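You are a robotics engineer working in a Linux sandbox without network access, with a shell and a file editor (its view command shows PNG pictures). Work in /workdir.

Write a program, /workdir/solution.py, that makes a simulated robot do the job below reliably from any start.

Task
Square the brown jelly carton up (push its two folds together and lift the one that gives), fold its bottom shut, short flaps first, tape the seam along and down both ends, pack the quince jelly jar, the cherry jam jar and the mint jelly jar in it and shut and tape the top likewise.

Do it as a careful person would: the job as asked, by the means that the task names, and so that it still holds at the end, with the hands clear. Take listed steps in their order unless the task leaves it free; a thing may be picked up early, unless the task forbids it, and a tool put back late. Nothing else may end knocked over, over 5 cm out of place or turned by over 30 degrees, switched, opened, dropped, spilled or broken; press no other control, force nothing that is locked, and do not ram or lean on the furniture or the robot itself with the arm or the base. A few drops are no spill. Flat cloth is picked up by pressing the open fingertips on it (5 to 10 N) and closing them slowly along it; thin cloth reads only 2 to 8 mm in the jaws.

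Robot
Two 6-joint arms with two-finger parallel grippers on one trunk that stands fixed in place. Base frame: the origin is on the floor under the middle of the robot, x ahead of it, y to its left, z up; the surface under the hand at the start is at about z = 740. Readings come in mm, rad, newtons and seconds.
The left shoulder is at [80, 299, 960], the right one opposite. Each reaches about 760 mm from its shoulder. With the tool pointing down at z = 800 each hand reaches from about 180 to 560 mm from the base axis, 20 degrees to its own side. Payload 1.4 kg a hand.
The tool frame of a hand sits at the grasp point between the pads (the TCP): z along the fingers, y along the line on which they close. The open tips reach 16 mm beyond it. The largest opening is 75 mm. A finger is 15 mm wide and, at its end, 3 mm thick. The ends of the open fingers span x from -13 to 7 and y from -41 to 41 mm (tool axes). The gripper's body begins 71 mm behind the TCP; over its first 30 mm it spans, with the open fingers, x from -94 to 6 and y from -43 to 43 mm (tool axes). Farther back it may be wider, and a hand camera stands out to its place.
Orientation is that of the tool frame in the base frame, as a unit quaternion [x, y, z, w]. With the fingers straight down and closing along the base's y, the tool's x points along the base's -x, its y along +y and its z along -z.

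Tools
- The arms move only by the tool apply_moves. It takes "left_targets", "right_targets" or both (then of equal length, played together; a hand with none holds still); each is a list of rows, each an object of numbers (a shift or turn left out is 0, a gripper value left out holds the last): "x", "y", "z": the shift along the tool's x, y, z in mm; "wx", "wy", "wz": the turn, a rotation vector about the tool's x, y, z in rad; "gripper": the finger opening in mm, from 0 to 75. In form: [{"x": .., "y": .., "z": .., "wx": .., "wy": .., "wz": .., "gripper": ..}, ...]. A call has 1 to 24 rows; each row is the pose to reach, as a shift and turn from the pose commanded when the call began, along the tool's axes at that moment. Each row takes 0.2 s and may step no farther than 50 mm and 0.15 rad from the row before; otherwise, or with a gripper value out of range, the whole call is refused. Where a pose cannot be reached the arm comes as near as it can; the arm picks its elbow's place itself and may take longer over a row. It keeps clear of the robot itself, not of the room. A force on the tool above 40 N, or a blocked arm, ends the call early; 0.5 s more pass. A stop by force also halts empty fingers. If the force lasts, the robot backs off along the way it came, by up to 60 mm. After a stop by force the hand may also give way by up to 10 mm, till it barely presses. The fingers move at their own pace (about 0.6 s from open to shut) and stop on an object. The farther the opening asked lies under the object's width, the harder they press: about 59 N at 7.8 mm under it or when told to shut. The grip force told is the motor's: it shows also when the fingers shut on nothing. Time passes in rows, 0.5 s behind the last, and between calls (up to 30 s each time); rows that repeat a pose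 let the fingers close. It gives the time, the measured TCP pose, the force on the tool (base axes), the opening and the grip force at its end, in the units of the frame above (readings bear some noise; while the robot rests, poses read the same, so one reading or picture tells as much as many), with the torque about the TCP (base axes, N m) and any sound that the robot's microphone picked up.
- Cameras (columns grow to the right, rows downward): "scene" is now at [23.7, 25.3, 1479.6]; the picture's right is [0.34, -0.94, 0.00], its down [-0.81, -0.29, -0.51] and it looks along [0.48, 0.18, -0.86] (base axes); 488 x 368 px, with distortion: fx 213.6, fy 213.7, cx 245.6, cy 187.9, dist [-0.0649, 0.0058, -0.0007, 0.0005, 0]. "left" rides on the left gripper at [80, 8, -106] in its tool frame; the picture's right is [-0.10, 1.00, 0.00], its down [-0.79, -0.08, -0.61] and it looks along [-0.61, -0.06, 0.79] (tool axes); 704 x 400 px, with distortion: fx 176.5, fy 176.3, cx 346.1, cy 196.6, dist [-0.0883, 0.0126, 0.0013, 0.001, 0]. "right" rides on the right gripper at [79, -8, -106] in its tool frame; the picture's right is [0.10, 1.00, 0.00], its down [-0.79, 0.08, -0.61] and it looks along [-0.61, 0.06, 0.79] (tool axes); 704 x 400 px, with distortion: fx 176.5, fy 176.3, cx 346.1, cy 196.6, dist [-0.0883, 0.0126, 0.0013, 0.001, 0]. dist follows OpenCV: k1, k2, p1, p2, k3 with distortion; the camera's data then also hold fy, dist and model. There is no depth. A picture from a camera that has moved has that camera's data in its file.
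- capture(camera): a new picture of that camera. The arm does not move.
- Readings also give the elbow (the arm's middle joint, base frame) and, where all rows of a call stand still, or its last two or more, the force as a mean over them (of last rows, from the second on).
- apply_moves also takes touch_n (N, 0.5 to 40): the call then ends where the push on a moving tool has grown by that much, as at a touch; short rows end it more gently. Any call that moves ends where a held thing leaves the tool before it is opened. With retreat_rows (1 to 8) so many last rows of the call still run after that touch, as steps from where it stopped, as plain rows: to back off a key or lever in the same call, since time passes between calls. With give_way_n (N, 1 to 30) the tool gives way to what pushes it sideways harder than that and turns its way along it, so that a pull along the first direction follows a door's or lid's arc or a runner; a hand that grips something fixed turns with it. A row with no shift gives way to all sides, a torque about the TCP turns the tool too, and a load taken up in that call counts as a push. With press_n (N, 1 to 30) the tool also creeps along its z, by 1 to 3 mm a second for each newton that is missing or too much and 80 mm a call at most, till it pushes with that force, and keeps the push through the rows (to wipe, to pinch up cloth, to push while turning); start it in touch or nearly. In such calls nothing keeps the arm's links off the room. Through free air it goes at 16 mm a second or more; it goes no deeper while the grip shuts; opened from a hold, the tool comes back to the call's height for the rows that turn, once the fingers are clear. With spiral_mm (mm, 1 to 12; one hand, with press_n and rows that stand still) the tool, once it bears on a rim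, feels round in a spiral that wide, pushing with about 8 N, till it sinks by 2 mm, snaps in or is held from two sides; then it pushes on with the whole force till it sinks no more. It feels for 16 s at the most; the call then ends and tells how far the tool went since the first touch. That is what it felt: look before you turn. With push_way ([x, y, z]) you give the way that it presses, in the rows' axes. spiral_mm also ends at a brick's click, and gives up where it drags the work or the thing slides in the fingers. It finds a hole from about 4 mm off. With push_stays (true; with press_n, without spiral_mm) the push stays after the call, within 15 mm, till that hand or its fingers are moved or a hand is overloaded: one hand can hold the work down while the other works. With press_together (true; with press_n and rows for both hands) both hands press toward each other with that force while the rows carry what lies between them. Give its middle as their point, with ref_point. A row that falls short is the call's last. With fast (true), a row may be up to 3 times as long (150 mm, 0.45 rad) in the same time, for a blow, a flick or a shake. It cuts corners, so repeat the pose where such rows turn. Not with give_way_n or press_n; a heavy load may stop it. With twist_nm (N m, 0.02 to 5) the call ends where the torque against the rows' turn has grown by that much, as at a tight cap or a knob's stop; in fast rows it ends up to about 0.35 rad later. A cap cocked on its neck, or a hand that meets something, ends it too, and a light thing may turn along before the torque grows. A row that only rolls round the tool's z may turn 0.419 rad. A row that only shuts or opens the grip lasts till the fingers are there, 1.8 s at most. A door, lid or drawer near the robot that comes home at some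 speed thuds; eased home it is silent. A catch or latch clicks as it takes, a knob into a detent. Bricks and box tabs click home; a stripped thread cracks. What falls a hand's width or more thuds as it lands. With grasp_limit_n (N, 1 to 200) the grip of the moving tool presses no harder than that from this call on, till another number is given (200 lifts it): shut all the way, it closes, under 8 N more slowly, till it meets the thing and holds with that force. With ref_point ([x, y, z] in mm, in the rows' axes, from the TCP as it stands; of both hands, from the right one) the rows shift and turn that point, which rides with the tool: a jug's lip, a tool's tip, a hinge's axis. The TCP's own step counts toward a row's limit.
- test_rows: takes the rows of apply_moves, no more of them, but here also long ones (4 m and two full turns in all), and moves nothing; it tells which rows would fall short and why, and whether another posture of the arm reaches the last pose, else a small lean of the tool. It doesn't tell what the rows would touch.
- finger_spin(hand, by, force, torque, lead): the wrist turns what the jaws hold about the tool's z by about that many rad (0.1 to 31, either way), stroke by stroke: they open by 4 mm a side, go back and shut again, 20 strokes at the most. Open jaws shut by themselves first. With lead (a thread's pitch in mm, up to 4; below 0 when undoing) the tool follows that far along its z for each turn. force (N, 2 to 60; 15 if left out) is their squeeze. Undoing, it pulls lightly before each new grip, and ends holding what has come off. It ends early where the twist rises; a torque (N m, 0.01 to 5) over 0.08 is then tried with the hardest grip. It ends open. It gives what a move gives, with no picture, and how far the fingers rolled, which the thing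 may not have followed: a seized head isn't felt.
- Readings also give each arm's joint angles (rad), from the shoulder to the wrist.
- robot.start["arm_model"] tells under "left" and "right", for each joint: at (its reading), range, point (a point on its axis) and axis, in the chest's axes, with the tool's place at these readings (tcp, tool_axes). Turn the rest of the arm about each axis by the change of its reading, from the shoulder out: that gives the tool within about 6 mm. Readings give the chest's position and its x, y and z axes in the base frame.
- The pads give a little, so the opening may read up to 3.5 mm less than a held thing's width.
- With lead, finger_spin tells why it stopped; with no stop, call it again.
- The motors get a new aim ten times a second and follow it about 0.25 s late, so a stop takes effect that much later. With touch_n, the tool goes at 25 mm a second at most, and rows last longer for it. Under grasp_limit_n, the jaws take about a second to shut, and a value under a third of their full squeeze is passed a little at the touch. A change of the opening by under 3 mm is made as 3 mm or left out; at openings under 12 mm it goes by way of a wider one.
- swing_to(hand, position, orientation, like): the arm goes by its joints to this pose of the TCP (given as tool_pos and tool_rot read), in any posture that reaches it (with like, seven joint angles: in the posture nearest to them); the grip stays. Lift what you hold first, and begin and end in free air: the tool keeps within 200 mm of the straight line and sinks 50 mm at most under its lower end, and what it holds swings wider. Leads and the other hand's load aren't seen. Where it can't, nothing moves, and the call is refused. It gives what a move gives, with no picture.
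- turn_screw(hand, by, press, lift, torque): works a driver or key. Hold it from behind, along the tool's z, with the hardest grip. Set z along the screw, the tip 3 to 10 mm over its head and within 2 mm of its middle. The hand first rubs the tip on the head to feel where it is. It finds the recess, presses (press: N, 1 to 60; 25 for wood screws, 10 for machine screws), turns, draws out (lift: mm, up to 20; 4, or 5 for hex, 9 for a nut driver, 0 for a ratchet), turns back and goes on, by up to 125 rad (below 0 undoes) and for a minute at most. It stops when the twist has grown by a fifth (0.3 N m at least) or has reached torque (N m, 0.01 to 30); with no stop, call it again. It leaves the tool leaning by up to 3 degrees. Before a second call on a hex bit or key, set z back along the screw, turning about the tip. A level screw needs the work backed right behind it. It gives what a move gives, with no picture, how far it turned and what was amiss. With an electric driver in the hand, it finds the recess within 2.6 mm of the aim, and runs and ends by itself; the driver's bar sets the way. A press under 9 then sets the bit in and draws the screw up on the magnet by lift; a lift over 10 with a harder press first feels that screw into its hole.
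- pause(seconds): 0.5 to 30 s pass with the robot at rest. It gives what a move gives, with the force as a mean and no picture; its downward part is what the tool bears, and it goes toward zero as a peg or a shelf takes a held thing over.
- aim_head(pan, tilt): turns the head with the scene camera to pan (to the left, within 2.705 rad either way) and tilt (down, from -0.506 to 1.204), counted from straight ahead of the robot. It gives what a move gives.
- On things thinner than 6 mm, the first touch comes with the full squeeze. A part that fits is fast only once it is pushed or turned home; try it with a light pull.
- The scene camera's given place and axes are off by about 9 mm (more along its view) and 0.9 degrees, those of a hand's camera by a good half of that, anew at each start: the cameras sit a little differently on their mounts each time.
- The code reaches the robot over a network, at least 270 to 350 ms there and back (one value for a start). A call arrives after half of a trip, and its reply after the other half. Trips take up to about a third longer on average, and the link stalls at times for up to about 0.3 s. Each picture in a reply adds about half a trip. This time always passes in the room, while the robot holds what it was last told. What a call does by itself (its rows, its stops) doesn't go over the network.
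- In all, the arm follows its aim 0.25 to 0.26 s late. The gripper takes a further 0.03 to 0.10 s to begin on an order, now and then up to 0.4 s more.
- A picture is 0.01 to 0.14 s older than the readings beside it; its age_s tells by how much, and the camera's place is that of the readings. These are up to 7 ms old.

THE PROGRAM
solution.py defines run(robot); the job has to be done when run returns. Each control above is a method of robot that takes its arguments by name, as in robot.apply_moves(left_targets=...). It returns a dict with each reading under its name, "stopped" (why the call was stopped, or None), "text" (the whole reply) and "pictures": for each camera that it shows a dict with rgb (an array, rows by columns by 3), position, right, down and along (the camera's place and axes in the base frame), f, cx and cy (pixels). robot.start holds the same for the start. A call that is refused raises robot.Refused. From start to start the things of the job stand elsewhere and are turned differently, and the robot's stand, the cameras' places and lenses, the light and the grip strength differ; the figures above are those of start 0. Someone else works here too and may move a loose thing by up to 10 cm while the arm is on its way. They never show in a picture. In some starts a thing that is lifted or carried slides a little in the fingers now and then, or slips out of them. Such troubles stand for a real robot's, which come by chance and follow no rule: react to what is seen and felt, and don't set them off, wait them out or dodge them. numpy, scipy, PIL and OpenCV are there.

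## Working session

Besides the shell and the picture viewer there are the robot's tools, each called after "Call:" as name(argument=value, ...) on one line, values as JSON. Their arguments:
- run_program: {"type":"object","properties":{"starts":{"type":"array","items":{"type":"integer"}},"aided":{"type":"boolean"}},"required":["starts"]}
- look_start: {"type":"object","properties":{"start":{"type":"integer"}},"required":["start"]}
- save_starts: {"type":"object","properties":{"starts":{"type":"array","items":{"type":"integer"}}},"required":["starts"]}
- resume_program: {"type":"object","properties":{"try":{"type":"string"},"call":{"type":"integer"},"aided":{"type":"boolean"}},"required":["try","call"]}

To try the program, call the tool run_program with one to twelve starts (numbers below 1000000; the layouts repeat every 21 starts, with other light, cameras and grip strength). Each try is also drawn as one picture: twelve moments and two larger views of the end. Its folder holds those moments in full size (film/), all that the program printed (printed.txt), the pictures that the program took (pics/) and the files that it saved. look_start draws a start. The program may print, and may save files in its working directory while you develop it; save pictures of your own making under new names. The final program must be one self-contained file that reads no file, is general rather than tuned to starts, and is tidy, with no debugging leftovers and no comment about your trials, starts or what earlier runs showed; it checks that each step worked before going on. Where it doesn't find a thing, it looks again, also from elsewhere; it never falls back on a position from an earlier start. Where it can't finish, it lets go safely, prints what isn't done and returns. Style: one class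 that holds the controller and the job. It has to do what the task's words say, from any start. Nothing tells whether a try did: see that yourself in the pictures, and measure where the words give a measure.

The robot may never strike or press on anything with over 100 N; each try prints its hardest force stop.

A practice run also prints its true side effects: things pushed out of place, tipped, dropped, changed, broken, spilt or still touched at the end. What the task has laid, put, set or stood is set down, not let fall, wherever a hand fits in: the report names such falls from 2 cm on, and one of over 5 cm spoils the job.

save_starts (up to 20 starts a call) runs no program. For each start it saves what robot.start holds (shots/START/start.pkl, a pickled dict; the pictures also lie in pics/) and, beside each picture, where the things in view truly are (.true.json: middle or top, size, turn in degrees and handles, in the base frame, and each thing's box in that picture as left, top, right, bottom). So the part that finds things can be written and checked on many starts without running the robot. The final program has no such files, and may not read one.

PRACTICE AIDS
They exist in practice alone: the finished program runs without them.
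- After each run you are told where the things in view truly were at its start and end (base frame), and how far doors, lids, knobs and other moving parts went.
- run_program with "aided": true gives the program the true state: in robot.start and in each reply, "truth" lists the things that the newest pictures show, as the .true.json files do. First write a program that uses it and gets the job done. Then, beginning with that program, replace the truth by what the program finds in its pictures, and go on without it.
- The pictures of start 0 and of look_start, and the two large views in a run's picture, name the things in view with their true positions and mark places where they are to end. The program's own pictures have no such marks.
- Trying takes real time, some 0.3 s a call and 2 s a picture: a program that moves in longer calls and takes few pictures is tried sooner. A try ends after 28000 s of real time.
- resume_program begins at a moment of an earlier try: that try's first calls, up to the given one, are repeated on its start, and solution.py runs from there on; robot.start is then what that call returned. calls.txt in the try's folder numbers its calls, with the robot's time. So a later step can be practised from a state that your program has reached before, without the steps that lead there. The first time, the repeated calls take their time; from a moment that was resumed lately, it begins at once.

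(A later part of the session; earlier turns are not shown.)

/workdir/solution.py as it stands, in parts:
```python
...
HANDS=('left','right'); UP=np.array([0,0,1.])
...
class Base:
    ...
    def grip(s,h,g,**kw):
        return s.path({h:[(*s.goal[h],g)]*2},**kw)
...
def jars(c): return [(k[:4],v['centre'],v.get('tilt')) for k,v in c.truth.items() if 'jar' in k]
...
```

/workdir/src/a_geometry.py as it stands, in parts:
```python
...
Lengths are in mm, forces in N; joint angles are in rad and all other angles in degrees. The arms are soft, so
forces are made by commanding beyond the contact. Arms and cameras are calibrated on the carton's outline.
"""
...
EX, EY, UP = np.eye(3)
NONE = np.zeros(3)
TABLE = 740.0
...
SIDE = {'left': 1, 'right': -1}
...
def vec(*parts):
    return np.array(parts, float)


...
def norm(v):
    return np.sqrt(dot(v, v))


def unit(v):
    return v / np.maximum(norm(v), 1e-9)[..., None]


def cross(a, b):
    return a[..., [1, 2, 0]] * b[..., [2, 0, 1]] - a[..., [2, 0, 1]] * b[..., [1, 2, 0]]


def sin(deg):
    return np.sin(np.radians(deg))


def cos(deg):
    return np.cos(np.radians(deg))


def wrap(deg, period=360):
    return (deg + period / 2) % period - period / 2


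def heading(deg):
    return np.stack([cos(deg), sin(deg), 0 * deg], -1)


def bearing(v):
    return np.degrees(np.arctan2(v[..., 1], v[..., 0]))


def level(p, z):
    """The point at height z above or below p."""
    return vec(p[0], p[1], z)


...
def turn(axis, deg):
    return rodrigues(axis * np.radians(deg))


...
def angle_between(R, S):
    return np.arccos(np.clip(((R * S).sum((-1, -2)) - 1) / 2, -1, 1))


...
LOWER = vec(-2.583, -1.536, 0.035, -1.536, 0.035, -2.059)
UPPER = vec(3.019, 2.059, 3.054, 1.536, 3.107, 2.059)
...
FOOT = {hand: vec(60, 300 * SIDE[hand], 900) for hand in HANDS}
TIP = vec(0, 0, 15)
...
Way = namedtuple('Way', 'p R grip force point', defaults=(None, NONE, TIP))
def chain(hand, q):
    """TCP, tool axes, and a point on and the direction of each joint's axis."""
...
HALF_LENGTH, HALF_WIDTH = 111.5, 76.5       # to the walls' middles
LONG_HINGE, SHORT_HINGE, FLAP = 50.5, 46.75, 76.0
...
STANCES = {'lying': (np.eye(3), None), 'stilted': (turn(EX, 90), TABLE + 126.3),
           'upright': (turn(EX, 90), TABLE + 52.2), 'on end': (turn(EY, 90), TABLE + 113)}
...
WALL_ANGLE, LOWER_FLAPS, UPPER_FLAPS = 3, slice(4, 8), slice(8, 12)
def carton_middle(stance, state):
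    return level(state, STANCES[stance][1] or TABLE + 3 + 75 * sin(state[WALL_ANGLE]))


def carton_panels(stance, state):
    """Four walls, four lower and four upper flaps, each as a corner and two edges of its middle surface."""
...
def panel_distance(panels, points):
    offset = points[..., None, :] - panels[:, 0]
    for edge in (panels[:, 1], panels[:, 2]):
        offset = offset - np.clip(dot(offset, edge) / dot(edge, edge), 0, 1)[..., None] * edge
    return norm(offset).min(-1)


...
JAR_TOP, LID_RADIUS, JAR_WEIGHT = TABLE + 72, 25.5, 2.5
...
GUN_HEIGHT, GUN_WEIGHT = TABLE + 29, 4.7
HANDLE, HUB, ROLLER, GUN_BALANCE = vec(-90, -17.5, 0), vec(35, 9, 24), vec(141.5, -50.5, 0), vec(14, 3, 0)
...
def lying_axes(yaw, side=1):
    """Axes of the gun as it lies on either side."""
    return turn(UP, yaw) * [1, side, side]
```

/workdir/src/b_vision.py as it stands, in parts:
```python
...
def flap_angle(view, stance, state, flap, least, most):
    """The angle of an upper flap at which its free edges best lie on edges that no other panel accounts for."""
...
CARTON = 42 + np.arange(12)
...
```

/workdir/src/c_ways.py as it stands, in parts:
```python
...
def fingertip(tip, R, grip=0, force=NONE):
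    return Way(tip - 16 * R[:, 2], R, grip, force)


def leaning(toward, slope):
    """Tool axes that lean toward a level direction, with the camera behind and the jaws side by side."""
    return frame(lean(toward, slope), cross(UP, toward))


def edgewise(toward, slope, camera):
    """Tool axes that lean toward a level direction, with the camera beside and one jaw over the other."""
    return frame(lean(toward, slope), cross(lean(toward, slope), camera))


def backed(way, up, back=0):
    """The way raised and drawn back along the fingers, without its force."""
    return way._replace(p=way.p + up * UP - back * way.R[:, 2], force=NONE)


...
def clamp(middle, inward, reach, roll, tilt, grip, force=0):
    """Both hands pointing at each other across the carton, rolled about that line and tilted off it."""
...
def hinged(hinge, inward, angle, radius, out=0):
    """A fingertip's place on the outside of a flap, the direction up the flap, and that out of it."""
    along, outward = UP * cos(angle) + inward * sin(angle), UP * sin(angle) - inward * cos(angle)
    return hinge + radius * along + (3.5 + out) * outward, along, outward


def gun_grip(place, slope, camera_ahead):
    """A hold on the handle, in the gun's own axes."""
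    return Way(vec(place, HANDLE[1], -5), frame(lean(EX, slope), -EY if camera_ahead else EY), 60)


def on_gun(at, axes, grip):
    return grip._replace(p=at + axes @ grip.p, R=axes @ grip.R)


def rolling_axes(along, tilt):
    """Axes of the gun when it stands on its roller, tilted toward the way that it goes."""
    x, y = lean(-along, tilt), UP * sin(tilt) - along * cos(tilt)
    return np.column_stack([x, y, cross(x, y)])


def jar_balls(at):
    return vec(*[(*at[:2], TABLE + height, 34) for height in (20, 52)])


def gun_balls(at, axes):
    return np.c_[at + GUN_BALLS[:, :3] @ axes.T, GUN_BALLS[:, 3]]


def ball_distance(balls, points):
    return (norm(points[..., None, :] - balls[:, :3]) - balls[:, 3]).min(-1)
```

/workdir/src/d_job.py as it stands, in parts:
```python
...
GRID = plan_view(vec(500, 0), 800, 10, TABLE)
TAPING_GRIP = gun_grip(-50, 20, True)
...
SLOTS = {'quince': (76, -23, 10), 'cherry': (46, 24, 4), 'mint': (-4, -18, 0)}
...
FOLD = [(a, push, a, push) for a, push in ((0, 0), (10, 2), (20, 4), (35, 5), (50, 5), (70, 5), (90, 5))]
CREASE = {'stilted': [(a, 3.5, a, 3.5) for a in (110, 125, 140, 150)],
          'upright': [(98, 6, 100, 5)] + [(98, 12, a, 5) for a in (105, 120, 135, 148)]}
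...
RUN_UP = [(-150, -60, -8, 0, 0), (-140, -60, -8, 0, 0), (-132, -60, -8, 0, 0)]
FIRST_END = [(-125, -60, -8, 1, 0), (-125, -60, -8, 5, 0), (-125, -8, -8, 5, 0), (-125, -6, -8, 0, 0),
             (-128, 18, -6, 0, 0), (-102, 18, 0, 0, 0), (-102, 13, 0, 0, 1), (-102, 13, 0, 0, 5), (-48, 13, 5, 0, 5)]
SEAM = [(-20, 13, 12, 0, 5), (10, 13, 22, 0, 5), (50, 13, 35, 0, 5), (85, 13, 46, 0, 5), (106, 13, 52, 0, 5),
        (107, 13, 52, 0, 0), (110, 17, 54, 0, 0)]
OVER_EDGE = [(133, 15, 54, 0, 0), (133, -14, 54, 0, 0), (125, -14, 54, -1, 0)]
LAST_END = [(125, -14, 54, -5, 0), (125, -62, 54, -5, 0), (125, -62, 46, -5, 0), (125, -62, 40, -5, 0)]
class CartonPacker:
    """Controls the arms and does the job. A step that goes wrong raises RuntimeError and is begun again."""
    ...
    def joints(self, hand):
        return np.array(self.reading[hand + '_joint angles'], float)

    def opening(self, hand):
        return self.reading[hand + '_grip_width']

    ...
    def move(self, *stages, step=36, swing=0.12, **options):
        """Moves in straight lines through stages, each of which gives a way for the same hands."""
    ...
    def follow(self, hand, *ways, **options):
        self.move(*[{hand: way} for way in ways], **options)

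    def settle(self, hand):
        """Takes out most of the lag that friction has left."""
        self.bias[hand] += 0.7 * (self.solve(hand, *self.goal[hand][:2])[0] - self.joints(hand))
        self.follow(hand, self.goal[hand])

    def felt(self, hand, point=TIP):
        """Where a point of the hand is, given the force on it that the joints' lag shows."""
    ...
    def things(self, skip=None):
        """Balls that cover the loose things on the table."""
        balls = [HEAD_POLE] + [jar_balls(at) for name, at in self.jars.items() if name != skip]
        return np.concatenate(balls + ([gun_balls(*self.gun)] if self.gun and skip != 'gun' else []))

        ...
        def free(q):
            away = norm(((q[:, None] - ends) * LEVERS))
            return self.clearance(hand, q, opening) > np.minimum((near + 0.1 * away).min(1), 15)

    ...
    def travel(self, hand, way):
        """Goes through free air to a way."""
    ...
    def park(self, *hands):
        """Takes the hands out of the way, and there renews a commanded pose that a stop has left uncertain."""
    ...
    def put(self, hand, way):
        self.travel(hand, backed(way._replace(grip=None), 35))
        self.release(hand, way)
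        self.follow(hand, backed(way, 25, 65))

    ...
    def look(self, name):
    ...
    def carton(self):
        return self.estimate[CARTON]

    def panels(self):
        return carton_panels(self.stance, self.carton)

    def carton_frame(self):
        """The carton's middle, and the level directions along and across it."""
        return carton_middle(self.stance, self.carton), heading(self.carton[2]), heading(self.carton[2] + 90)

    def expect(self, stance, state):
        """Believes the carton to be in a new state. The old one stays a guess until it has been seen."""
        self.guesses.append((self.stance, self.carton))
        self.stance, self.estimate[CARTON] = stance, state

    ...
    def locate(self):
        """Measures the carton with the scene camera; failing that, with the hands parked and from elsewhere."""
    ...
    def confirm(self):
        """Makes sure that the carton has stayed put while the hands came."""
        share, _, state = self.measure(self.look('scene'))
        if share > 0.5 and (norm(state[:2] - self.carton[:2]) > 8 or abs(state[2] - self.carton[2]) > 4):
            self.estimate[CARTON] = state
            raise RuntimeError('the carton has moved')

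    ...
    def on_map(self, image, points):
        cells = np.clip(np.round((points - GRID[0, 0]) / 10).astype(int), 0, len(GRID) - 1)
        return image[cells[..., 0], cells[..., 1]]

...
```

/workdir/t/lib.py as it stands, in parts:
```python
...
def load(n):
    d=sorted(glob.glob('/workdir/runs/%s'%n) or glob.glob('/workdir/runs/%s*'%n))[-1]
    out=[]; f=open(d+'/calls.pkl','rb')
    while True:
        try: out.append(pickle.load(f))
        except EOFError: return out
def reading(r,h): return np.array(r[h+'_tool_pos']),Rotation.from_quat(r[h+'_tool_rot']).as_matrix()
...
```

```bash
cd /workdir; python3 - <<'EOF'
exec(open('/workdir/t/lib.py').read())
np.set_printoptions(precision=4)
for run in('061','054'):
  D=load(run); E=[]
  for n,kw,r in D:
    if 'left_tool_pos' in r:
        for h in HANDS: E.append(chain(h,np.delete(r[h+'_joint angles'],2))[0]-reading(r,h)[0])
  print(np.abs(E).max(0),np.mean(E,0),np.std(E,0))
EOF
sed -n '/^def run/,$p' runs/016_start6/solution.py | head -22; cat runs/016*/log.txt | cut -c1-170 | head -20; grep -l "open 8" runs/01[4-9]*/log.txt runs/02[0-2]*/log.txt; sed -n '/^def run/,$p' runs/022_start6/solution.py | head -12;  cat runs/022*/log.txt | cut -c1-170 | head -8
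```

```text
[0.8621 0.7415 1.1009] [-0.0431 -0.0107  0.0836] [0.3193 0.3074 0.3461]
[0.5075 0.6283 0.6522] [ 0.0076 -0.0105  0.0993] [0.2737 0.2553 0.2655]
def run(robot):
    c=Base(robot,6,('010','square')); c.quiet=True
    c.move('right',c.goal['right'][0]+[0,-40,60]); o,C,t=true_carton(c); u=C[:,0].copy(); u[2]=0
    f=o-75*(u*np.cos(np.radians(t))+UP*np.sin(np.radians(t))); f[2]=743
    RL=side(1,58,u)
    def fork(a,out=0,Fr=0,Ft=0):
        t=np.radians(a); e=u*np.cos(t)+UP*np.sin(t); n=u*np.sin(t)-UP*np.cos(t); b=unit(e+u)
        R=side(-1,min(62,90-a/2),u); corner=f+110*u+150*e+3/np.sin(t/2)*b
        return (tcp(corner-(12/np.tan(t/2)-out)*b,R),R,24,(TIP,-Fr*e-Ft*n))
    c.path({'left':[(tcp(f-114*u+0*UP,RL),RL,0)],'right':[fork(t,50)]}); c.path({'right':[fork(t,0)]},step=15); c.look('right')
    c.path({'right':[fork(a,0,1,min(3,1+(a-t)/20)) for a in np.linspace(t,80,6)]+[fork(a,0,4,3) for a in(90,98,106)]}); true_carton(c)
    c.move('left',tcp(f-215*u+25*UP,RL)); true_carton(c)
    c.path({'right':[fork(a,0,4,3) for a in(114,122)]}); c.move('left',tcp(f-290*u+60*UP,side(1,35,u)),side(1,35,u))
    c.path({'right':[fork(a,0,3,3) for a in(130,136,141)]}); true_carton(c); c.look('scene'); c.log(c.force('right'))
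    c.path({'right':[fork(a,0,2,(a-90)/20) for a in(130,120,110,100,90)]+[fork(88,0),fork(85,50)]}); o,C,t=true_carton(c)
    c.save('square2')
    X=C[:,0].copy(); X[2]=0
    c.move('right',c.goal['right'][0]+[0,-120,0]); c.move('left',c.goal['left'][0]+[0,0,100])
    o,C,t=turn(c,o,X,95,48)
    c.save('stood')
    c.path({h:[(c.goal[h][0]+[0,0,130],c.goal[h][1],0)] for h in HANDS})
    X=C[:,0].copy(); X[2]=0
  CARTON [412.  17. 793.] X [-0.01 -1.   -0.  ] Y [ 1.   -0.01  0.  ] open 41.0 bb=0 bt=0 fb=0 lb=0 lt=-0 rb=-0 rt=-0
  CARTON [413. 100. 818.] X [-0.   -1.   -0.01] Y [ 1. -0.  0.] open 104.4 bb=0 bt=0 fb=0 ft=0 lb=0 lt=-0 rb=-0 rt=-0
  CARTON [413. 100. 816.] X [-0. -1.  0.] Y [ 1. -0. -0.] open 103.7 bb=0 bt=0 fb=0 ft=0 lb=0 lt=-0 rb=-0 rt=-0
  CARTON [413. 135. 796.] X [-0.   -1.    0.01] Y [ 1. -0. -0.] open 135.0 bb=0 bt=0 fb=0 ft=0 lb=0 lt=-0 rb=-0 rt=-0
[-1.88253173 -1.43906124  8.6182423 ]
  CARTON [408.  50. 818.] X [-0.01 -1.    0.  ] Y [ 1.   -0.01 -0.  ] open 82.7 bb=0 bt=0 fb=0 ft=0 lb=0 lt=-0 rb=-0 rt=-0
SAVE square2 call 68
  CARTON [408.  51. 818.] X [ 0.01 -1.   -0.  ] Y [1.   0.01 0.  ] open 88.6 bb=0 bt=0 fb=0 ft=0 lb=0 lt=-0 rb=-0 rt=-0
  CARTON [407.  69. 822.] X [-0.01 -1.    0.04] Y [ 1.   -0.01  0.  ] open 76.5 bb=0 bt=0 fb=0 ft=1 lb=0 lt=-0 rb=-0 rt=-0
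  CARTON [407.  76. 816.] X [-0.03 -1.   -0.  ] Y [ 1.   -0.03  0.  ] open 76.4 bb=0 bt=0 fb=0 ft=1 lb=0 lt=-0 rb=-0 rt=-0
  CARTON [408.  77. 816.] X [-0.02 -1.   -0.  ] Y [ 1.   -0.02 -0.  ] open 76.2 bb=0 bt=0 fb=0 ft=1 lb=0 lt=-0 rb=-0 rt=-0
  CARTON [409.  99. 818.] X [-0.03 -1.   -0.  ] Y [ 1.   -0.03  0.  ] open 86.6 bb=0 bt=0 fb=0 ft=1 lb=0 lt=-0 rb=-0 rt=-0
SAVE stood call 82
LIMIT right [ 411. -117. 1002.] [0.02 0.61 1.55 1.56 0.41 1.66] -0.05
LIMIT right [ 405. -113. 1002.] [0.04 0.6  1.56 1.53 0.42 1.57] -0.01
#87 l [411 182 922] err [-1 -4 -3] [-1  1 -1] F [0 1 0] [0 0 0] g 0.0
#87 r [406  16 922] err [-1  2 -4] [0 0 1] F [-4 -3 -1] [0 0 0] g 0.0
  CARTON [409.  93. 818.] X [-0.03 -1.    0.  ] Y [ 1.   -0.03  0.  ] open 82.1 bb=0 bt=0 fb=0 ft=1 lb=0 lt=-0 rb=-0 rt=-0
#88 l [411 160 883] err [  0 -15  20] [-5  0 -1] F [ 1  0 10] [-3 -3 12] g 0.0
#88 r [407  38 883] err [  3 -20  21] [-1  1 -2] F [ 1 -4 12] [ -4 -10  14] g 0.0
runs/016_start6/log.txt
runs/017_start6/log.txt
runs/018_start6/log.txt
runs/019_start6/log.txt
runs/020_start6/log.txt
runs/022_start6/log.txt
def run(robot):
    c=Base(robot,6,('016','square2')); c.quiet=True
    o,C,t=true_carton(c); X=C[:,0].copy(); X[2]=0; X2=np.array([0,-1.,0]); a0=-50; F=8
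    c.move('right',c.goal['right'][0]+[0,-120,0]); c.move('left',c.goal['left'][0]+[0,0,100])
    for h in HANDS: c.joint(h,*clamp(o+60*UP,X,a0,30,0)[h][:3]) or c.move(h,*clamp(o+60*UP,X,a0,30,0)[h][:3])
    both(c,clamp(o,X,a0,30,0)); both(c,clamp(o,X,a0,0,0),step=15); both(c,clamp(o,X,a0,0,F)); c.save('clamped')
    def st():
        m,C,t=true_carton(c)
        for h in HANDS:
            p,R=c.pose(h); g=c.last[h+'_grip_width']/2
            c.log('     ',h[0],[(C.T@(p+R@[0,s*g,16]-m)).round().tolist() for s in(-1,1)],c.force(h).round(1))
    st()
  CARTON [408.  50. 818.] X [-0.01 -1.    0.  ] Y [ 1.   -0.01  0.  ] open 82.7 bb=0 bt=0 fb=0 lb=0 lt=-0 rb=-0 rt=-0
LIMIT left [405. 207. 882.] [-0.14  0.29  2.45 -0.03  0.29 -2.09] -0.03
LIMIT left [405. 207. 852.] [-0.14  0.41  2.47 -0.17  0.28 -2.09] -0.03
LIMIT left [405. 207. 822.] [-0.14  0.54  2.48 -0.31  0.28 -2.09] -0.03
SAVE clamped call 75
  CARTON [411.  50. 819.] X [ 0.01 -1.   -0.  ] Y [1.   0.01 0.  ] open 88.9 bb=0 bt=0 fb=0 lb=0 lt=-0 rb=-0 rt=-0
      l [[-114.0, -17.0, -23.0], [-114.0, 21.0, 23.0]] [0.3 9.6 0.3]
      r [[113.0, 19.0, 23.0], [112.0, -20.0, -24.0]] [ 1.3 -8.4 -0.9]
```

```bash
cd /workdir; sed -i "s|return np.array(self.reading\[hand + '_joint angles'\], float)|return np.delete(self.reading[hand + '_joint angles'], 2).astype(float)|" src/d_job.py
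cat > src/e_steps.py <<'EOF'

    # ------------------------------------------------------------ jars

    def grasp(self, hand, at, slope, height, skip=None):
        """The best way to grip a jar standing there with the fingers leaning so, and the room that it leaves."""
        outward, turns = bearing(at - FOOT[hand]), np.arange(-100, 101, 20)
        ways = [Way(level(at, height), leaning(heading(outward + by), slope), 75) for by in turns]
        rooms = self.room(hand, [[way, backed(way, 35), backed(way, 25, 65)] for way in ways], skip)
        k = np.argmax(np.minimum(rooms, 30) - np.abs(turns) / 30)
        return ways[k], rooms[k]

    def take_jar(self, hand, name, way):
        """Looks at the jar again from just short of the grip, and picks it up."""
        self.travel(hand, backed(way, 25, 65))
        others = [at for other, at in self.jars.items() if other != name]
        for camera in (hand, 'scene') if way.R[2, 2] < -0.8 else ('scene',):
            seen = [jar.at for jar in find_jars(self.look(camera), way.p, 60)
                    if norm((jar.at - way.p)[:2]) < 20 and all(norm(jar.at - at) > 40 for at in others)]
            if seen:
                break
        else:
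            raise RuntimeError('the jar is not where it was')
        at = self.jars[name] = seen[0]
        self.pick(hand, way._replace(p=level(at, way.p[2])), 35, 52, jar_balls(at), JAR_WEIGHT, at - 38 * UP)

    def shift_jar(self, name, costs):
        """Carries a jar to the cheapest free cell of the map that a hand can take it to."""
        at = self.jars[name]
        taken = ball_distance(self.things(name), GRID + 30 * UP) < 62
        taken |= (panel_distance(self.panels(), GRID + 30 * UP) < 60) | (self.free < 50)
        costs = np.where(taken, np.inf, costs + 0.1 * norm(GRID - at))[::2, ::2]
        grips = [(hand, slope, TABLE + 45 + slope / 5) for slope in (0, 20, 35, 48, 58) for hand in HANDS]
        grips = [(grip, way) for grip in grips for way, room in [self.grasp(grip[0], at, *grip[1:], name)] if room > 8]
        for k in np.argsort(costs, None)[:np.isfinite(costs).sum()]:
            spot = GRID[::2, ::2].reshape(-1, 3)[k]
            for (hand, slope, height), way in grips:
                if abs(norm((spot - FOOT[hand])[:2]) - 330 - 4.5 * slope) < 150:
                    end, room = self.grasp(hand, spot, slope, height, name)
                    if room > 12:
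                        self.take_jar(hand, name, way)
                        del self.jars[name]
                        try:
                            return self.put(hand, end)
                        finally:
                            self.jars[name] = level(spot, JAR_TOP)
        raise RuntimeError('there is nowhere to put a jar')

    def in_the_way(self, points):
        """How deep points lie in the space that hands and carton sweep, or that is kept for the gun."""
        x, y, _ = np.moveaxis(points - self.site, -1, 0)
        depth = np.minimum(np.minimum(620 - x, x - 200), np.minimum(450 - y, y + 400))
        for pose in (self.gun_home, self.gun_stand):
            depth = np.maximum(depth, 60 - ball_distance(gun_balls(*pose), points * [1, 1, 0] + GUN_HEIGHT * UP))
        return depth

    def clear_jars(self):
        """Takes the jars out of the way of the work, the flat carton's way to its place included."""
        states = [self.carton]
        while self.stance == 'lying' and self.carton[WALL_ANGLE] < 5 and self.next_slide(states[-1]).any():
            states += list(states[-1] + np.linspace(0.25, 1, 4)[:, None] * self.next_slide(states[-1]))

        def depth(points):
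            swept = np.min([panel_distance(carton_panels(self.stance, state), points) for state in states], 0)
            return np.maximum(self.in_the_way(points), 55 - swept)

        far = np.min([norm((GRID - FOOT[hand])[..., :2]) for hand in HANDS], 0)
        costs = np.where(depth(GRID) > -15, 1e4 + depth(GRID), 0) + np.maximum(far - 380, 0)
        for _ in range(3 * len(SLOTS)):
            names = [name for name, at in self.jars.items() if depth(level(at, TABLE)) > 0]
            if not names:
                return
            self.shift_jar(max(names, key=lambda name: -self.on_map(far, self.jars[name])), costs)
            self.park()
        raise RuntimeError('the jars stay in the way')

    def pack(self, name):
        """Stands a jar in the carton; one that is far off is first brought nearer."""
        along, across, slope = SLOTS[name]
        self.park()
        self.locate()
        self.find_jars()
        for _ in range(3):
            (way, room), hand = max(((self.grasp(hand, self.jars[name], -slope, JAR_TOP - 4, name), hand)
                                     for hand in HANDS), key=lambda found: found[0][1])
            if room > 10:
                break
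            far = np.min([norm((GRID - FOOT[hand])[..., :2]) for hand in HANDS], 0)
            self.shift_jar(name, np.maximum(far - 360, 0) + 1e3 * (panel_distance(self.panels(), GRID) < 130))
            self.park()
        else:
            raise RuntimeError('a jar is out of reach')
        middle, d, i = self.carton_frame()

        def inside(place, z, slope, grip=None):
            return Way(level(middle + place * d + across * i, z), leaning(-d, -slope), grip)

        self.take_jar(hand, name, way)
        origin = self.jars.pop(name)
        try:
            self.travel(hand, inside(10, 1003, -18))
            self.confirm()
            first = min(along, 62) if not 0 < along < 60 else 15
            self.follow(hand, inside(15, 940, -5), inside(first, 900, slope), step=25)
            self.settle(hand)
            self.follow(hand, inside(first, 828, slope), inside(along, 828, slope), step=18)
            self.release(hand, inside(along, 814 if along > 0 else 811, slope, 61))
        except RuntimeError:
            self.jars[name] = origin
            raise
        self.packed.append(name)
        self.follow(hand, inside(along, 880, slope), inside(10, 960, -12), inside(10, 1000, -18), step=30)

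    # ------------------------------------------------------------ squaring up

    def next_slide(self, state):
        """The next change that takes the flat carton toward its place: first shifts, then turns."""
        miss = np.r_[self.site[:2] + (418, -5) - state[:2], wrap(-90 - state[2]), np.zeros(9)]
        if norm(miss[:2]) < 12 and abs(miss[2]) < 4:
            return 0 * miss
        miss[2] = np.clip(miss[2], -70, 70) if norm(miss[:2]) < 70 else 0
        return miss

    def slide(self):
        """Slides the flat carton to its place under a hand's open fingertips."""
        for _ in range(7):
            self.locate()
            self.find_jars()
            self.clear_jars()
            change = self.next_slide(self.carton)
            if not change.any():
                return
            plans = []
            for hand, place, toward, slope in product(HANDS, (-100, 0, 100), range(0, 360, 30), (0, 15, 30)):
                ways = [fingertip(level(state, TABLE + 8) + place * heading(state[2]),
                                  leaning(heading(state[2] + toward), slope), 75, -12 * UP)
                        for state in self.carton + np.linspace(0, 1, 6)[:, None] * change]
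                plans.append((hand, abs(place) / 20 + slope / 5, [backed(ways[0], 50), *ways, backed(ways[-1], 50)]))
            hand, ways = self.best(plans)
            self.travel(hand, ways[0])
            self.confirm()
            self.follow(hand, backed(ways[1], 12))
            self.follow(hand, backed(ways[1], 0), ways[1], step=4)
            self.follow(hand, *ways[2:-1], step=14, swing=0.07)
            self.follow(hand, backed(ways[-2], 0), ways[-1])
            self.expect('lying', self.carton + change)
            self.park()
        raise RuntimeError('the flat carton does not slide to its place')

    def best(self, plans, skip='carton'):
        """Of plans, each a hand, a cost and ways, the cheapest that leaves enough room."""
        rated = []
        for hand in {plan[0] for plan in plans}:
            own = [plan for plan in plans if plan[0] == hand]
            rooms = self.room(hand, [ways for _, _, ways in own], skip)
            rated += [(min(room, 40) - cost, hand, ways) for room, (_, cost, ways) in zip(rooms, own) if room > 0]
        if not rated:
            raise RuntimeError('no hand reaches there')
        return max(rated, key=lambda plan: plan[0])[1:]

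    def approach(self, ways):
        """Brings both hands to their first ways, and looks whether the carton is still there."""
        for hand in HANDS:
            self.travel(hand, ways[hand])
        self.confirm()

    def sheared(self, angle):
        """The lying carton's state if its walls are turned to this angle and the lowest stays put."""
        state = self.carton
        state[:2] += 75 * (cos(angle) - cos(state[WALL_ANGLE])) * heading(state[2])[:2]
        state[WALL_ANGLE] = angle
        return state

    def lower_folds(self):
        """The left and the right edge of the wall that the carton lies on, and the direction between them."""
        u = heading(self.carton[2])
        middle = carton_middle('lying', self.sheared(0)) - 75 * u
        return middle - 110 * u, middle + 110 * u, u

    def pop_open(self):
        """Pushes the two folds together and lifts the one that gives."""
        self.park()
        self.locate()
        if self.carton[WALL_ANGLE] > 25:
            return
        if self.carton[WALL_ANGLE] < 5:
            self.slide()
        left, right, u = self.lower_folds()
        camera, start = cross(u, UP), self.carton[WALL_ANGLE]

        def folds(angle, push, radius=151, out=1, gap=0):
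            tip = hinged(right, -u, angle - 90, radius + gap, out - 3.5)[0]
            return {'left': fingertip(left - (1 + gap) * u - 2 * UP, edgewise(u, 50, camera), 0, push * u - 2 * UP),
                    'right': fingertip(tip, edgewise(-u, 50, camera), 0, -push * u)}

        self.approach({hand: backed(way, 40) for hand, way in folds(start, 0, gap=18).items()})
        self.move({hand: backed(way, 0) for hand, way in folds(start - 0.5, 0, gap=18).items()}, step=8)
        most = 18 + 3 * self.tries
        self.move(folds(start - 0.5, 0), folds(start - 0.5, 3), folds(start - 0.5, 10), step=6)
        self.move(*[folds(max(angle, start), push) for angle, push in (
            (6, 12), (6, 15), (6, most), (7, most), (8, most), (10, most - 1), (15, most - 3), (22, 12), (32, 9))],
            folds(45, 6, 148, 3), folds(55, 4, 145, 4), folds(70, 3, 140, 5), step=15)
        self.move(folds(55, 0, 140, 10), folds(42, 0, 140, 45))
        self.guesses += [('lying', self.sheared(angle)) for angle in (15, 60)]
        self.expect('lying', self.sheared(42))
        self.move({hand: backed(way, 30, 40) for hand, way in self.goal.items()})
        self.park()
        self.locate()
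        if self.carton[WALL_ANGLE] < 25:
            raise RuntimeError('the carton stays flat')

    def square_up(self):
        """Bends the walls well past square, the upper fold between the jaws, so that they spring back to square."""
        self.park()
        self.locate()
        start = self.carton[WALL_ANGLE]
        if start > 80:
            return
        left, right, u = self.lower_folds()
        camera = cross(u, UP)

        def fork(angle, down=0, over=0, out=0):
            _, along, outward = hinged(right, -u, angle - 90, 0)
            tip = right + 150 * along + (3 / sin(angle / 2) - 12 / np.tan(np.radians(angle / 2)) + out) * unit(along + u)
            return fingertip(tip, edgewise(-u, min(62, 90 - angle / 2), camera), 24, -down * along - over * outward)

        def stop(back, up, slope=58):
            return fingertip(left - back * u + up * UP, edgewise(u, slope, camera))

        self.approach({'left': stop(25, 35), 'right': fork(start, out=55)})
        self.move({'left': stop(14, 0), 'right': fork(start, out=20)}, {'left': stop(4, 0), 'right': fork(start)}, step=10)
        self.follow('right', *[fork(a, 1, min(3, 1 + (a - start) / 20)) for a in np.linspace(start, 80, 6)],
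                    *[fork(a, 4, 3) for a in (90, 98, 106)])
        self.follow('left', stop(105, 25), stop(200, 70, 35))
        most = min(146 + 4 * self.tries, 154)
        self.follow('right', *[fork(a, 3.5, np.interp(a, [114, 146], [3, 5.5])) for a in np.linspace(114, most, 6)])
        self.follow('right', *[fork(a, 2, (a - 90) / 20) for a in (130, 120, 110, 100, 90)], fork(88), fork(86, out=50))
        self.guesses += [('lying', self.sheared(angle)) for angle in (60, 75)]
        self.expect('lying', self.sheared(86))
        self.park()
        self.locate()
        if self.carton[WALL_ANGLE] < 80:
            raise RuntimeError('the carton springs back')

    # ------------------------------------------------------------ turning and moving the carton

    def tip_over(self, inward, reach, grip, roll, start, top, end):
        """Takes the carton between the open hands and turns its top away from the robot by a quarter."""
        def hold(at, share=0, gap=0, force=8, line=-EY):
            angle = roll + 90 * share
            tilt = min(18, np.degrees(np.arcsin(min(1, 0.225 / abs(cos(angle))))))
            return clamp(at, line, reach + gap, angle, tilt, grip, force)

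        self.approach(hold(start + 15 * UP, 0, 28, 0, inward))
        self.move(*[hold(start, 0, gap, force, inward) for gap, force in ((22, 0), (0, 0), (0, 8))], step=10)
        above = vec(start[0], end[1], top)
        self.move(hold(start + 10 * UP, line=inward), hold(above),
                  *[hold(above + share * (level(end, top) - above), share) for share in np.linspace(0, 1, 16)[1:]],
                  hold(end + 15 * UP, 1), step=15)
        self.move(hold(end - 2 * UP, 1), step=4)
        self.move(hold(end, 1, 0, 0), hold(end, 1, 28, 0), step=10)

    def stand_up(self):
        """Stands the square carton on its top flaps, bottom up."""
        self.locate()
        if self.stance == 'lying':
            middle, d, _ = self.carton_frame()
            end = self.site + vec(390, 0, 866)
            self.tip_over(d, 114, 60, -55, middle, 905, end)
            self.expect('stilted', np.r_[end[:2], 90, 90, np.zeros(8)])
            self.park()
            self.locate()
        if self.stance != 'stilted':
            raise RuntimeError('the carton has not turned')

    def drag(self, x, y, yaw):
        """Pinches a long flap's edge and draws the standing carton to a place."""
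        for _ in range(4):
            self.park()
            self.locate()
            change = np.r_[self.site[:2] + (x, y) - self.carton[:2], yaw - self.carton[2], np.zeros(9)]
            if norm(change[:2]) < 14 and abs(change[2]) < 5:
                return
            height, plans = STANCES[self.stance][1] + LONG_HINGE + FLAP - 23, []
            for hand, flap, place, slope, way_round in product(HANDS, (1, -1), (-60, 0, 60), (-15, 0, 15, 30), (1, -1)):
                ways = [Way(level(state, height) + flap * HALF_WIDTH * heading(state[2] + 90) + place * heading(state[2]),
                            leaning(way_round * heading(state[2]), slope), 45)
                        for state in self.carton + np.linspace(0, 1, 7)[:, None] * change]
                plans.append((hand, abs(place) / 20, [backed(ways[0], 55), *ways, backed(ways[-1], 55)]))
            hand, ways = self.best(plans)
            self.travel(hand, ways[0])
            self.confirm()
            self.follow(hand, ways[1])
            self.follow(hand, *[ways[1]._replace(grip=0)] * 2, grasp_limit_n=30)
            self.expect(self.stance, self.carton + change)
            self.follow(hand, *[backed(way, 3)._replace(grip=0) for way in ways[1:-1]], ways[-2]._replace(grip=0),
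                        step=18, swing=0.08)
            self.follow(hand, ways[-2], ways[-2], ways[-1], grasp_limit_n=200)
        raise RuntimeError('the carton does not follow to its place')

    def turn_upright(self):
        """Turns the carton in two quarter turns onto its taped bottom."""
        self.park()
        self.locate()
        if self.stance == 'stilted':
            if abs(self.carton[2] - 180) > 6:
                middle = carton_middle(self.stance, self.carton)
                self.approach(clamp(middle + 20 * UP, -EY, 150, 0, 27, 75))
                self.move(*[clamp(middle, -EY, reach, 0, 27, 75, force)
                            for reach, force in ((132, 0), (82, 0), (82, 3), (82, 3), (82, 0), (110, 0))], step=10)
                self.expect('stilted', np.r_[self.carton[:2], 180, self.carton[3:]])
                self.locate()
            middle, _, i = self.carton_frame()
            end = self.site + vec(420, 0, 853)
            self.tip_over(i, 80, 40, -50, middle, 925, end)
            self.expect('on end', np.r_[end[:2], -90, 90, np.zeros(4), np.full(4, 90)])
            self.locate()
        if self.stance == 'on end':
            middle, d, i = self.carton_frame()
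            end = self.site + vec(345, 0, 806)
            self.tip_over(d, 80, 40, -42, middle - 14 * i, 885, end)
            self.expect('upright', np.r_[end[:2], 180, 90, np.full(4, 90), np.zeros(4)])
            self.park()
            self.locate()
        if self.stance != 'upright':
            raise RuntimeError('the carton has not turned')

    # ------------------------------------------------------------ flaps

    def read_flaps(self, flaps, least, most):
        view = self.look('scene')
        for flap in flaps:
            self.estimate[CARTON[8 + flap]] = flap_angle(view, self.stance, self.carton, flap, least, most)
        return self.carton[8:][list(flaps)]

    def fold_short_flaps(self):
        self.drag(395, 0, 90)
        middle, d, _ = self.carton_frame()

        def push(left, left_force, right, right_force, out=0):
            ways = {}
            for hand, angle, force in (('left', left, left_force), ('right', right, right_force)):
                inward = -SIDE[hand] * d
                tip, _, outward = hinged(middle + SHORT_HINGE * UP - HALF_LENGTH * inward, inward, angle, 55, out)
                slope = np.interp(angle, [0, 90, 98, 150], [60, 45, 35, 20])
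                ways[hand] = fingertip(tip, leaning(inward, slope), 20, -force * outward)
            return ways

        start, crease = self.carton[[9, 11]], CREASE[self.stance]
        self.approach(push(start[0], 0, start[1], 0, 45))
        self.move(push(start[0], 0, start[1], 0, 15), *[push(*row) for row in FOLD + crease if row[0] >= start.min()])
        self.reading = self.robot.pause(seconds=5)
        self.move(*[push(*row) for row in crease[::-1]], *[push(a, 0, a, 0) for a in (80, 60, 45)], push(45, 0, 45, 0, 40))
        self.estimate[CARTON[[9, 11]]] = 90 if self.stance == 'stilted' else 62, 90
        self.park()
        self.locate()
        if (self.read_flaps((1, 3), 0, 110) < (76 if self.stance == 'stilted' else 45, 76)).any():
            raise RuntimeError('a short flap springs back')

    def long_flap(self, hand):
        """A hand's work on the long flap on its side: its push is corrected by how far the fingertip lags."""
        middle, d, i = self.carton_frame()
        inward = SIDE[hand] * i
        hinge = middle + LONG_HINGE * UP - HALF_WIDTH * inward + (50 if hand == 'right' and self.packed else 35) * d
        return SimpleNamespace(hand=hand, hinge=hinge, inward=inward, toward=heading(-65 * SIDE[hand]), push=0, pull=0)

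    def on_flap(self, flap, angle, out=0, force=None):
        flap.tip, flap.along, flap.outward = hinged(flap.hinge, flap.inward, angle, 55, out)
        if force is None:
            force = NONE if out else flap.pull * flap.along - (7.7 * min(angle / 21, 1) + flap.push) * flap.outward
        return fingertip(flap.tip, leaning(flap.toward, np.interp(angle, [0, 90], [70, 52])), 0, force)

    def fold_long(self, flaps, beside=lambda angle: {}):
        """Folds long flaps level; beside gives the way of a hand that meanwhile holds something down."""
        self.move({flap.hand: self.on_flap(flap, 0, 8) for flap in flaps})
        for angle in (0, 8, 16, 26, 38, 50, 62, 74, 85):
            self.move({**{flap.hand: self.on_flap(flap, angle) for flap in flaps}, **beside(angle)})
            for flap in flaps:
                lag = flap.tip - self.felt(flap.hand)
                flap.push = np.clip(flap.push - 0.18 * lag @ flap.outward, -3, 5)
                flap.pull = np.clip(flap.pull + 0.18 * lag @ flap.along, -1.2, 1.2)
        self.move({flap.hand: self.on_flap(flap, 90, force=-9 * UP) for flap in flaps})

    def fold_in_turn(self, left, right):
        """Folds the long flaps one by one, as the near short flap has to be held down on the jars."""
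        middle, d, i = self.carton_frame()

        def near(angle, force=0, out=0, sideways=0):
            tip, _, outward = hinged(middle + SHORT_HINGE * UP + HALF_LENGTH * d - 30 * i, -d, angle, 34, out)
            return fingertip(tip, leaning(-d, np.interp(angle, [55, 90], [35, 15])), 0, sideways * i - force * outward)

        def brace(angle):
            return 4 * min(1, angle / 16) * cos(angle)

        def holding(angle):
            slope, force = (np.interp(angle, [50, 74], ends) for ends in ((33, 52), (20, 9)))
            return fingertip(tip, leaning(right.toward, slope), 0, -force * UP - brace(angle) * (angle < 55) * i)

        self.approach({'left': near(55, 0, 70), 'right': self.on_flap(right, 0, 50)})
        self.follow('left', near(55, 0, 10), near(62, 2), near(75, 6), near(90, 10), near(98, 20), step=12)
        self.fold_long([right], lambda angle: {'left': near(98, 20, 0, brace(angle))})
        tip, outside = self.felt('right'), self.on_flap(left, 0, 50)
        self.follow('left', near(98), near(90, 0, 115), backed(outside, 70), outside)
        self.follow('right', fingertip(tip, leaning(right.toward, 44), 0, -11 * UP), holding(0))
        self.fold_long([left], lambda angle: {'right': holding(angle)})

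    def fold_long_flaps(self):
        """Folds both long flaps. The left hand then spreads its fingers over the two, and the right one is free."""
        left, right = map(self.long_flap, HANDS)
        if self.packed:
            self.fold_in_turn(left, right)
        else:
            self.approach({flap.hand: self.on_flap(flap, 0, 40) for flap in (left, right)})
            self.fold_long([left, right])
        tip = self.felt('left')

        def spread(opening, roll, force, shared=0, slope=50):
            R = turn(left.toward, roll) @ leaning(left.toward, slope)
            way = fingertip(tip - opening / 2 * R[:, 1], R, opening, -force * UP)
            return way._replace(point=TIP + opening / 2 * (1 - shared) * EY)

        self.follow('left', *[spread(opening, -6, 9) for opening in (0, 12, 24, 36, 48, 56, 56)], spread(56, 0, 9),
                    spread(56, 0, 12, 0.7))
        at = self.felt('right')
        self.follow('right', *[fingertip(at - out * right.inward + up * UP, leaning(right.toward, 52))
                               for out, up in ((0, 0), (20, 25), (130, 100))])
        self.follow('left', spread(56, 0, 13, 1, 40), spread(56, 0, 18, 1, 28))
        self.estimate[CARTON[UPPER_FLAPS]] = 90

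    # ------------------------------------------------------------ taping

    def choose_gun_stand(self):
        """A pose near the right arm, clear of the work, from which the gun can be taken with the grip for taping."""
        self.gun_stand = self.site + vec(398, -440, GUN_HEIGHT), lying_axes(80)

    def take_gun(self, grip):
        """Looks at the gun again from above the grip, and picks it up."""
        self.travel('right', backed(on_gun(*self.gun, grip), 35, 65))
        handle = self.gun[0] + self.gun[1] @ HANDLE
        for camera in ('right', 'scene'):
            guns = [gun for gun in find_gun(self.look(camera), handle, 90) if gun.axes[2, 2] == self.gun[1][2, 2]]
            if guns and norm(guns[0].at - self.gun[0]) < 25:
                break
        else:
            raise RuntimeError('the tape gun is not where it was')
        at, axes = self.gun = guns[0].at, guns[0].axes
        self.pick('right', on_gun(at, axes, grip), 200, 22, gun_balls(at, axes), GUN_WEIGHT, at + axes @ GUN_BALANCE)

    def carry_gun(self, at, axes):
        self.find_gun()
        if norm(at - self.gun[0]) < 25 and angle_between(axes, self.gun[1]) < 0.2:
            return
        plans = []
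        for place, slope, ahead in product((-50, -75, -100), (-30, -15, 0, 15, 30, 45), (False, True)):
            ways = [on_gun(*pose, gun_grip(place, slope, ahead)) for pose in (self.gun, (at, axes))]
            plans.append(('right', abs(slope) / 5 - place / 10, ways + [backed(way, 35, 65) for way in ways]))
        start, end = self.best(plans, 'gun')[1][:2]
        self.take_gun(start._replace(p=(start.p - self.gun[0]) @ self.gun[1], R=self.gun[1].T @ start.R))
        self.put_gun(end, (at, axes))

    def put_gun(self, way, pose):
        self.gun = None
        try:
            self.put('right', way)
        finally:
            self.gun = pose
        self.park('right')

    def seal(self):
        """Folds the long flaps, and tapes up the far end, along the seam and down the near end."""
        self.park()
        self.locate()
        self.find_gun()
        middle, d, i = self.carton_frame()
        top, drift = middle + 52 * UP, np.zeros(3)
        lever = (ROLLER - TAPING_GRIP.p) @ TAPING_GRIP.R

        def roll(along, up, tilt, ahead=0, down=0):
            axes = rolling_axes(d, tilt)
            way = on_gun(top + along * d + up * UP + drift - axes @ ROLLER, axes, TAPING_GRIP)
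            return way._replace(grip=None, force=ahead * d - down * UP, point=lever)

        def run(rows, steer=False):
            for group in [[row] for row in rows] if steer else [rows]:
                self.follow('right', *[roll(*row) for row in group], step=5, swing=0.06)
                if steer:
                    lag = top + group[0][0] * d + group[0][1] * UP - self.felt('right', lever)
                    drift[:] += 0.6 * np.clip(lag - (lag @ d) * d * bool(group[0][3]), -10, 10)

        def beside(up, force=NONE):
            return fingertip(top + (2.5 + up) * UP - 52 * i + 20 * d, leaning(heading(-105), 45), 0, force)

        self.fold_long_flaps()
        self.take_gun(TAPING_GRIP)
        origin, self.gun = self.gun, None
        try:
            self.travel('right', roll(-180, -45, -4))
            self.follow('right', roll(-158, -60, -8), step=12)
            run(RUN_UP, True)
            run(FIRST_END)
            held = self.goal['left']
            self.follow('left', backed(held, 0), backed(held, 25), beside(25), beside(2), beside(0, -18 * UP), step=12)
            run(SEAM)
            run(OVER_EDGE, True)
            self.follow('left', beside(0, 3 * d - 19 * UP))
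            run(LAST_END)
            for tilt in (34, 28):
                run([(125, -62, tilt, -5, 0)])
            run([(150, -62, 30), (170, -50, 30)])
            self.follow('left', beside(0), backed(beside(0), 30, 70))
            self.park('left')
        except RuntimeError:
            self.gun = origin
            raise
        self.put_gun(on_gun(*origin, TAPING_GRIP), origin)

    # ------------------------------------------------------------ the whole job

    def steps(self):
        return [('find the carton', self.find_flat_carton), ('calibrate', self.calibrate),
                ('find the jars and the tape gun', self.survey), ('find a place for the tape gun', self.choose_gun_stand),
                ('make room', self.slide), ('calibrate there', self.calibrate),
                ('open the carton', self.pop_open), ('square it up', self.square_up), ('turn it bottom up', self.stand_up),
                ("fold the bottom's short flaps", self.fold_short_flaps), ('set it for taping', self.drag, 437, 10, 150),
                ('lay the tape gun ready', lambda: self.carry_gun(*self.gun_stand)), ('shut and tape the bottom', self.seal),
                ('turn the carton upright', self.turn_upright),
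                *[(f'pack the {name} jar', self.pack, name) for name in SLOTS],
                ("fold the top's short flaps", self.fold_short_flaps), ('set it for taping', self.drag, 450, 10, 150),
                ('shut and tape the top', self.seal), ('put the tape gun back', lambda: self.carry_gun(*self.gun_home)),
                ('take the hands clear', self.park)]

    def attempt(self, step, *arguments):
        """Tries a step a few times, and tells what went wrong last if it never works."""
        for self.tries in range(4):
            try:
                step(*arguments)
                return None
            except (RuntimeError, self.robot.Refused) as trouble:
                last = trouble
            try:
                self.withdraw()
            except (RuntimeError, self.robot.Refused) as trouble:
                last = trouble
        return last

    def work(self):
        steps = self.steps()
        for k, (_, *step) in enumerate(steps):
            trouble = self.attempt(*step)
            if trouble:
                print(f'Gave up, as {trouble}. Not done:', '; '.join(words for words, *_ in steps[k:]))
                return


def run(robot):
    CartonPacker(robot).work()
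EOF
cat > dev/hook.py <<'EOF'


import pickle, glob, os, traceback, time, json
np.set_printoptions(precision=1, suppress=True, linewidth=200)
START = int(os.getcwd().split('start')[-1].split('_')[0]) if 'start' in os.getcwd() else -1


class Rec:
    def __init__(s, robot):
        s._r = robot; s.start = robot.start; s.Refused = robot.Refused; s._f = open('calls.pkl', 'wb'); s.n = 0; s.truth = robot.start.get('truth', [])
        s._dump('start', {}, robot.start)
    def _dump(s, name, kw, r):
        pickle.dump((name, kw, r), s._f); s._f.flush()
    def __getattr__(s, name):
        def f(**kw):
            try: r = getattr(s._r, name)(**kw)
            except s.Refused as e:
                LOG('REFUSED', name, str(e)[:300]); raise
            s.n += 1; s._dump(name, kw, r)
            if 'truth' in r: s.truth = r['truth']
            extra = [l for l in r['text'].split('\n') if not l.startswith(('left_', 'right_', 'chest', 'head', 'clock', 'stops so far')) and 'joints allow' not in l and l.strip() and l.replace('rip', '').strip(', ') != 'heard:']
            if name != 'capture' and (extra or r.get('stopped')): LOG('   !! #%d' % s.n, name, str(r.get('stopped'))[:200], [e[:220] for e in extra])
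            return r
        return f


LOGF = None
def LOG(*a): print(*a, file=LOGF, flush=True)


def true_state(things, psi_hint=None):
    T = {t['name'].replace('brown jelly carton ', ''): t for t in things}
    a = [T[k]['now'] if k != 'back wall' else 180 - T[k]['now'] for k in ('left wall', 'right wall', 'back wall') if k in T]
    deg = a[0] if a else 90; e = vec(cos(deg), 0, sin(deg)); mid = {'front': -75 * e, 'right': 110 * EX, 'back': 75 * e, 'left': -110 * EX}; A = []; B = []; fl = []
    for k, m in mid.items():
        h = 50.5 if k in ('front', 'back') else 46.75
        if k + ' wall' in T: A.append(m * 1.015); B.append(T[k + ' wall']['centre'])
        for e2, sg in (('bottom', -1), ('top', 1)):
            n = '%s %s flap' % (k, e2)
            if n in T: A.append(m + sg * h * EY); B.append(T[n]['pivot']); fl.append('%s%s=%d' % (k[0], e2[0], T[n]['now']))
    if 'brown jelly carton' in T: A.append(mid['front']); B.append(T['brown jelly carton']['centre'])
    if len(A) < 3: return None
    A = np.array(A); B = np.array(B, float); R = Rotation.align_vectors(B - B.mean(0), A - A.mean(0))[0].as_matrix(); o = B.mean(0) - R @ A.mean(0)
    psi = bearing(R[:, 0]) if abs(R[2, 0]) < .9 else bearing(R[:, 1]) - 90
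    if psi_hint is not None: psi = psi_hint + wrap(psi - psi_hint, 180)
    return o, psi, deg, np.degrees(np.arccos(np.abs(R[2]).max())), ' '.join(f for f in fl if not f.endswith('=0'))


class Dev(CartonPacker):
    verbose = False
    def tr(self):
        t = true_state(self.robot.truth, self.carton[2])
        return 'true %s %.1f open %.0f tilt %.0f %s' % t if t else ''
    def tthings(self):
        return ' '.join('%s%s%s' % (t['name'].split()[0][:4], np.array(t['centre']).astype(int), ('t%d' % t['tilt'] if t.get('tilt') else '') + ('y%d' % t['yaw'] if 'gun' in t['name'] else '')) for t in self.robot.truth if 'jar' in t['name'] or 'gun' in t['name'])
    def measure(self, view):
        f = super().measure(view)
        LOG('  #%d measure %s %.2f %s' % (self.robot.n, view.name, f[0], f[1]), f[2][:4], '|', self.tr()); return f
    def read_flaps(self, *a):
        f = super().read_flaps(*a); LOG('  flaps', f, self.tr()); return f
    def find_jars(self):
        super().find_jars(); LOG('  #%d jars' % self.robot.n, *['%s%s' % (k[:4], v[:2]) for k, v in self.jars.items()], '|', self.tthings())
    def find_gun(self):
        super().find_gun(); LOG('  #%d gun' % self.robot.n, self.gun[0], '%.0f' % bearing(self.gun[1][:, 0]), self.gun[1][2, 2], '|', self.tthings())
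    def pick(self, hand, way, *a):
        LOG('  #%d pick' % self.robot.n, hand, way.p, 'z', way.R[:, 2].round(2).tolist(), '|', self.tthings())
        super().pick(hand, way, *a); LOG('    width', self.opening(hand))
    def release(self, hand, way):
        LOG('  #%d release' % self.robot.n, hand, way.p, 'width', self.opening(hand)); super().release(hand, way)
    def route(self, hand, start, end, opening):
        t = time.process_time(); r = super().route(hand, start, end, opening)
        if len(r) > 2 or time.process_time() - t > 1: LOG('  route', hand, len(r), '%.1fs' % (time.process_time() - t), chain(hand, end)[0])
        return r
    def aim(self, hand, q, forces=()):
        m = np.minimum(q - LOWER, UPPER - q)
        if m.min() < self.worst[0]: self.worst = (m.min(), hand, m.argmin(), chain(hand, q)[0])
        return super().aim(hand, q, forces)
    def play(self, tracks, **o):
        if self.worst[0] < 0: LOG('  LIMIT %.2f' % self.worst[0], *self.worst[1:])
        self.worst = (9,)
        super().play(tracks, **o)
        if self.verbose: LOG('    #%d' % self.robot.n, *['%s %s lag %s' % (h[0], self.goal[h].p.round(), (self.felt(h) - self.goal[h].p - self.goal[h].R @ TIP).round()) for h in tracks], self.tr())
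    def withdraw(self):
        LOG('TROUBLE #%d' % self.robot.n, *traceback.format_exc().strip().split('\n')[-1:], [f.name for f in traceback.extract_tb(__import__('sys').exc_info()[2])][1:])
        try: super().withdraw()
        except Exception as e:
            LOG('WITHDRAW FAILED', e); raise
    def survey(self):
        super().survey(); LOG('  site', self.site)
        cv2.imwrite('map.png', np.dstack([np.minimum(self.table, 255), np.minimum(self.free * 2, 255), 255 * (self.table > 0)]).astype(np.uint8)[::-1, ::-1])
    def work(self, first=0, last=99):
        self.worst = (9,); self.first = first; self.last = last; self.index = first - 1
        super().work()
    def steps(self):
        return super().steps()[self.first:self.last]
    def attempt(self, step, *a):
        self.index += 1
        pickle.dump(({k: v for k, v in self.__dict__.items() if k != 'robot'}, self.robot.n), open('state_%02d.pkl' % self.index, 'wb'))
        LOG('== %d %s call %d t=%.0f cpu=%.0f' % (self.index, CartonPacker.steps(self)[self.index][0], self.robot.n, self.reading['clock'], time.process_time()))
        self.verbose = self.index in VERBOSE
        return super().attempt(step, *a)


def run(robot):
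    global LOGF
    LOGF = open('log.txt', 'w')
    job = Dev(Rec(robot)) if not RESUME else Dev.__new__(Dev)
    first = 0
    if RESUME:
        job.robot = Rec(robot); first = RESUME[1]
        state, job.robot.n = pickle.load(open(glob.glob('/workdir/runs/%s/state_%02d.pkl' % RESUME)[0], 'rb'))
        job.__dict__.update(state)
    try:
        job.work(first, LAST)
    except Exception:
        LOG(traceback.format_exc()); raise
    job.index += 1
    pickle.dump(({k: v for k, v in job.__dict__.items() if k != 'robot'}, job.robot.n), open('state_%02d.pkl' % job.index, 'wb'))
    LOG('== END call %d t=%.0f' % (job.robot.n, job.reading['clock']))
EOF
cat > build.sh <<'EOF'
#!/bin/bash
# build.sh final | build.sh dev "LAST=5; RESUME=('063_start6',3); VERBOSE=(6,)"
cd /workdir; cat src/a_geometry.py src/b_vision.py src/c_ways.py src/d_job.py src/e_steps.py > solution.py
if [ "$1" = dev ]; then cat dev/hook.py >> solution.py; echo "LAST=99; RESUME=None; VERBOSE=(); $2" >> solution.py; fi
python3 -m py_compile solution.py; wc -l solution.py
EOF
chmod +x build.sh; ./build.sh dev "LAST=3"
```

```text
1823 solution.py
```

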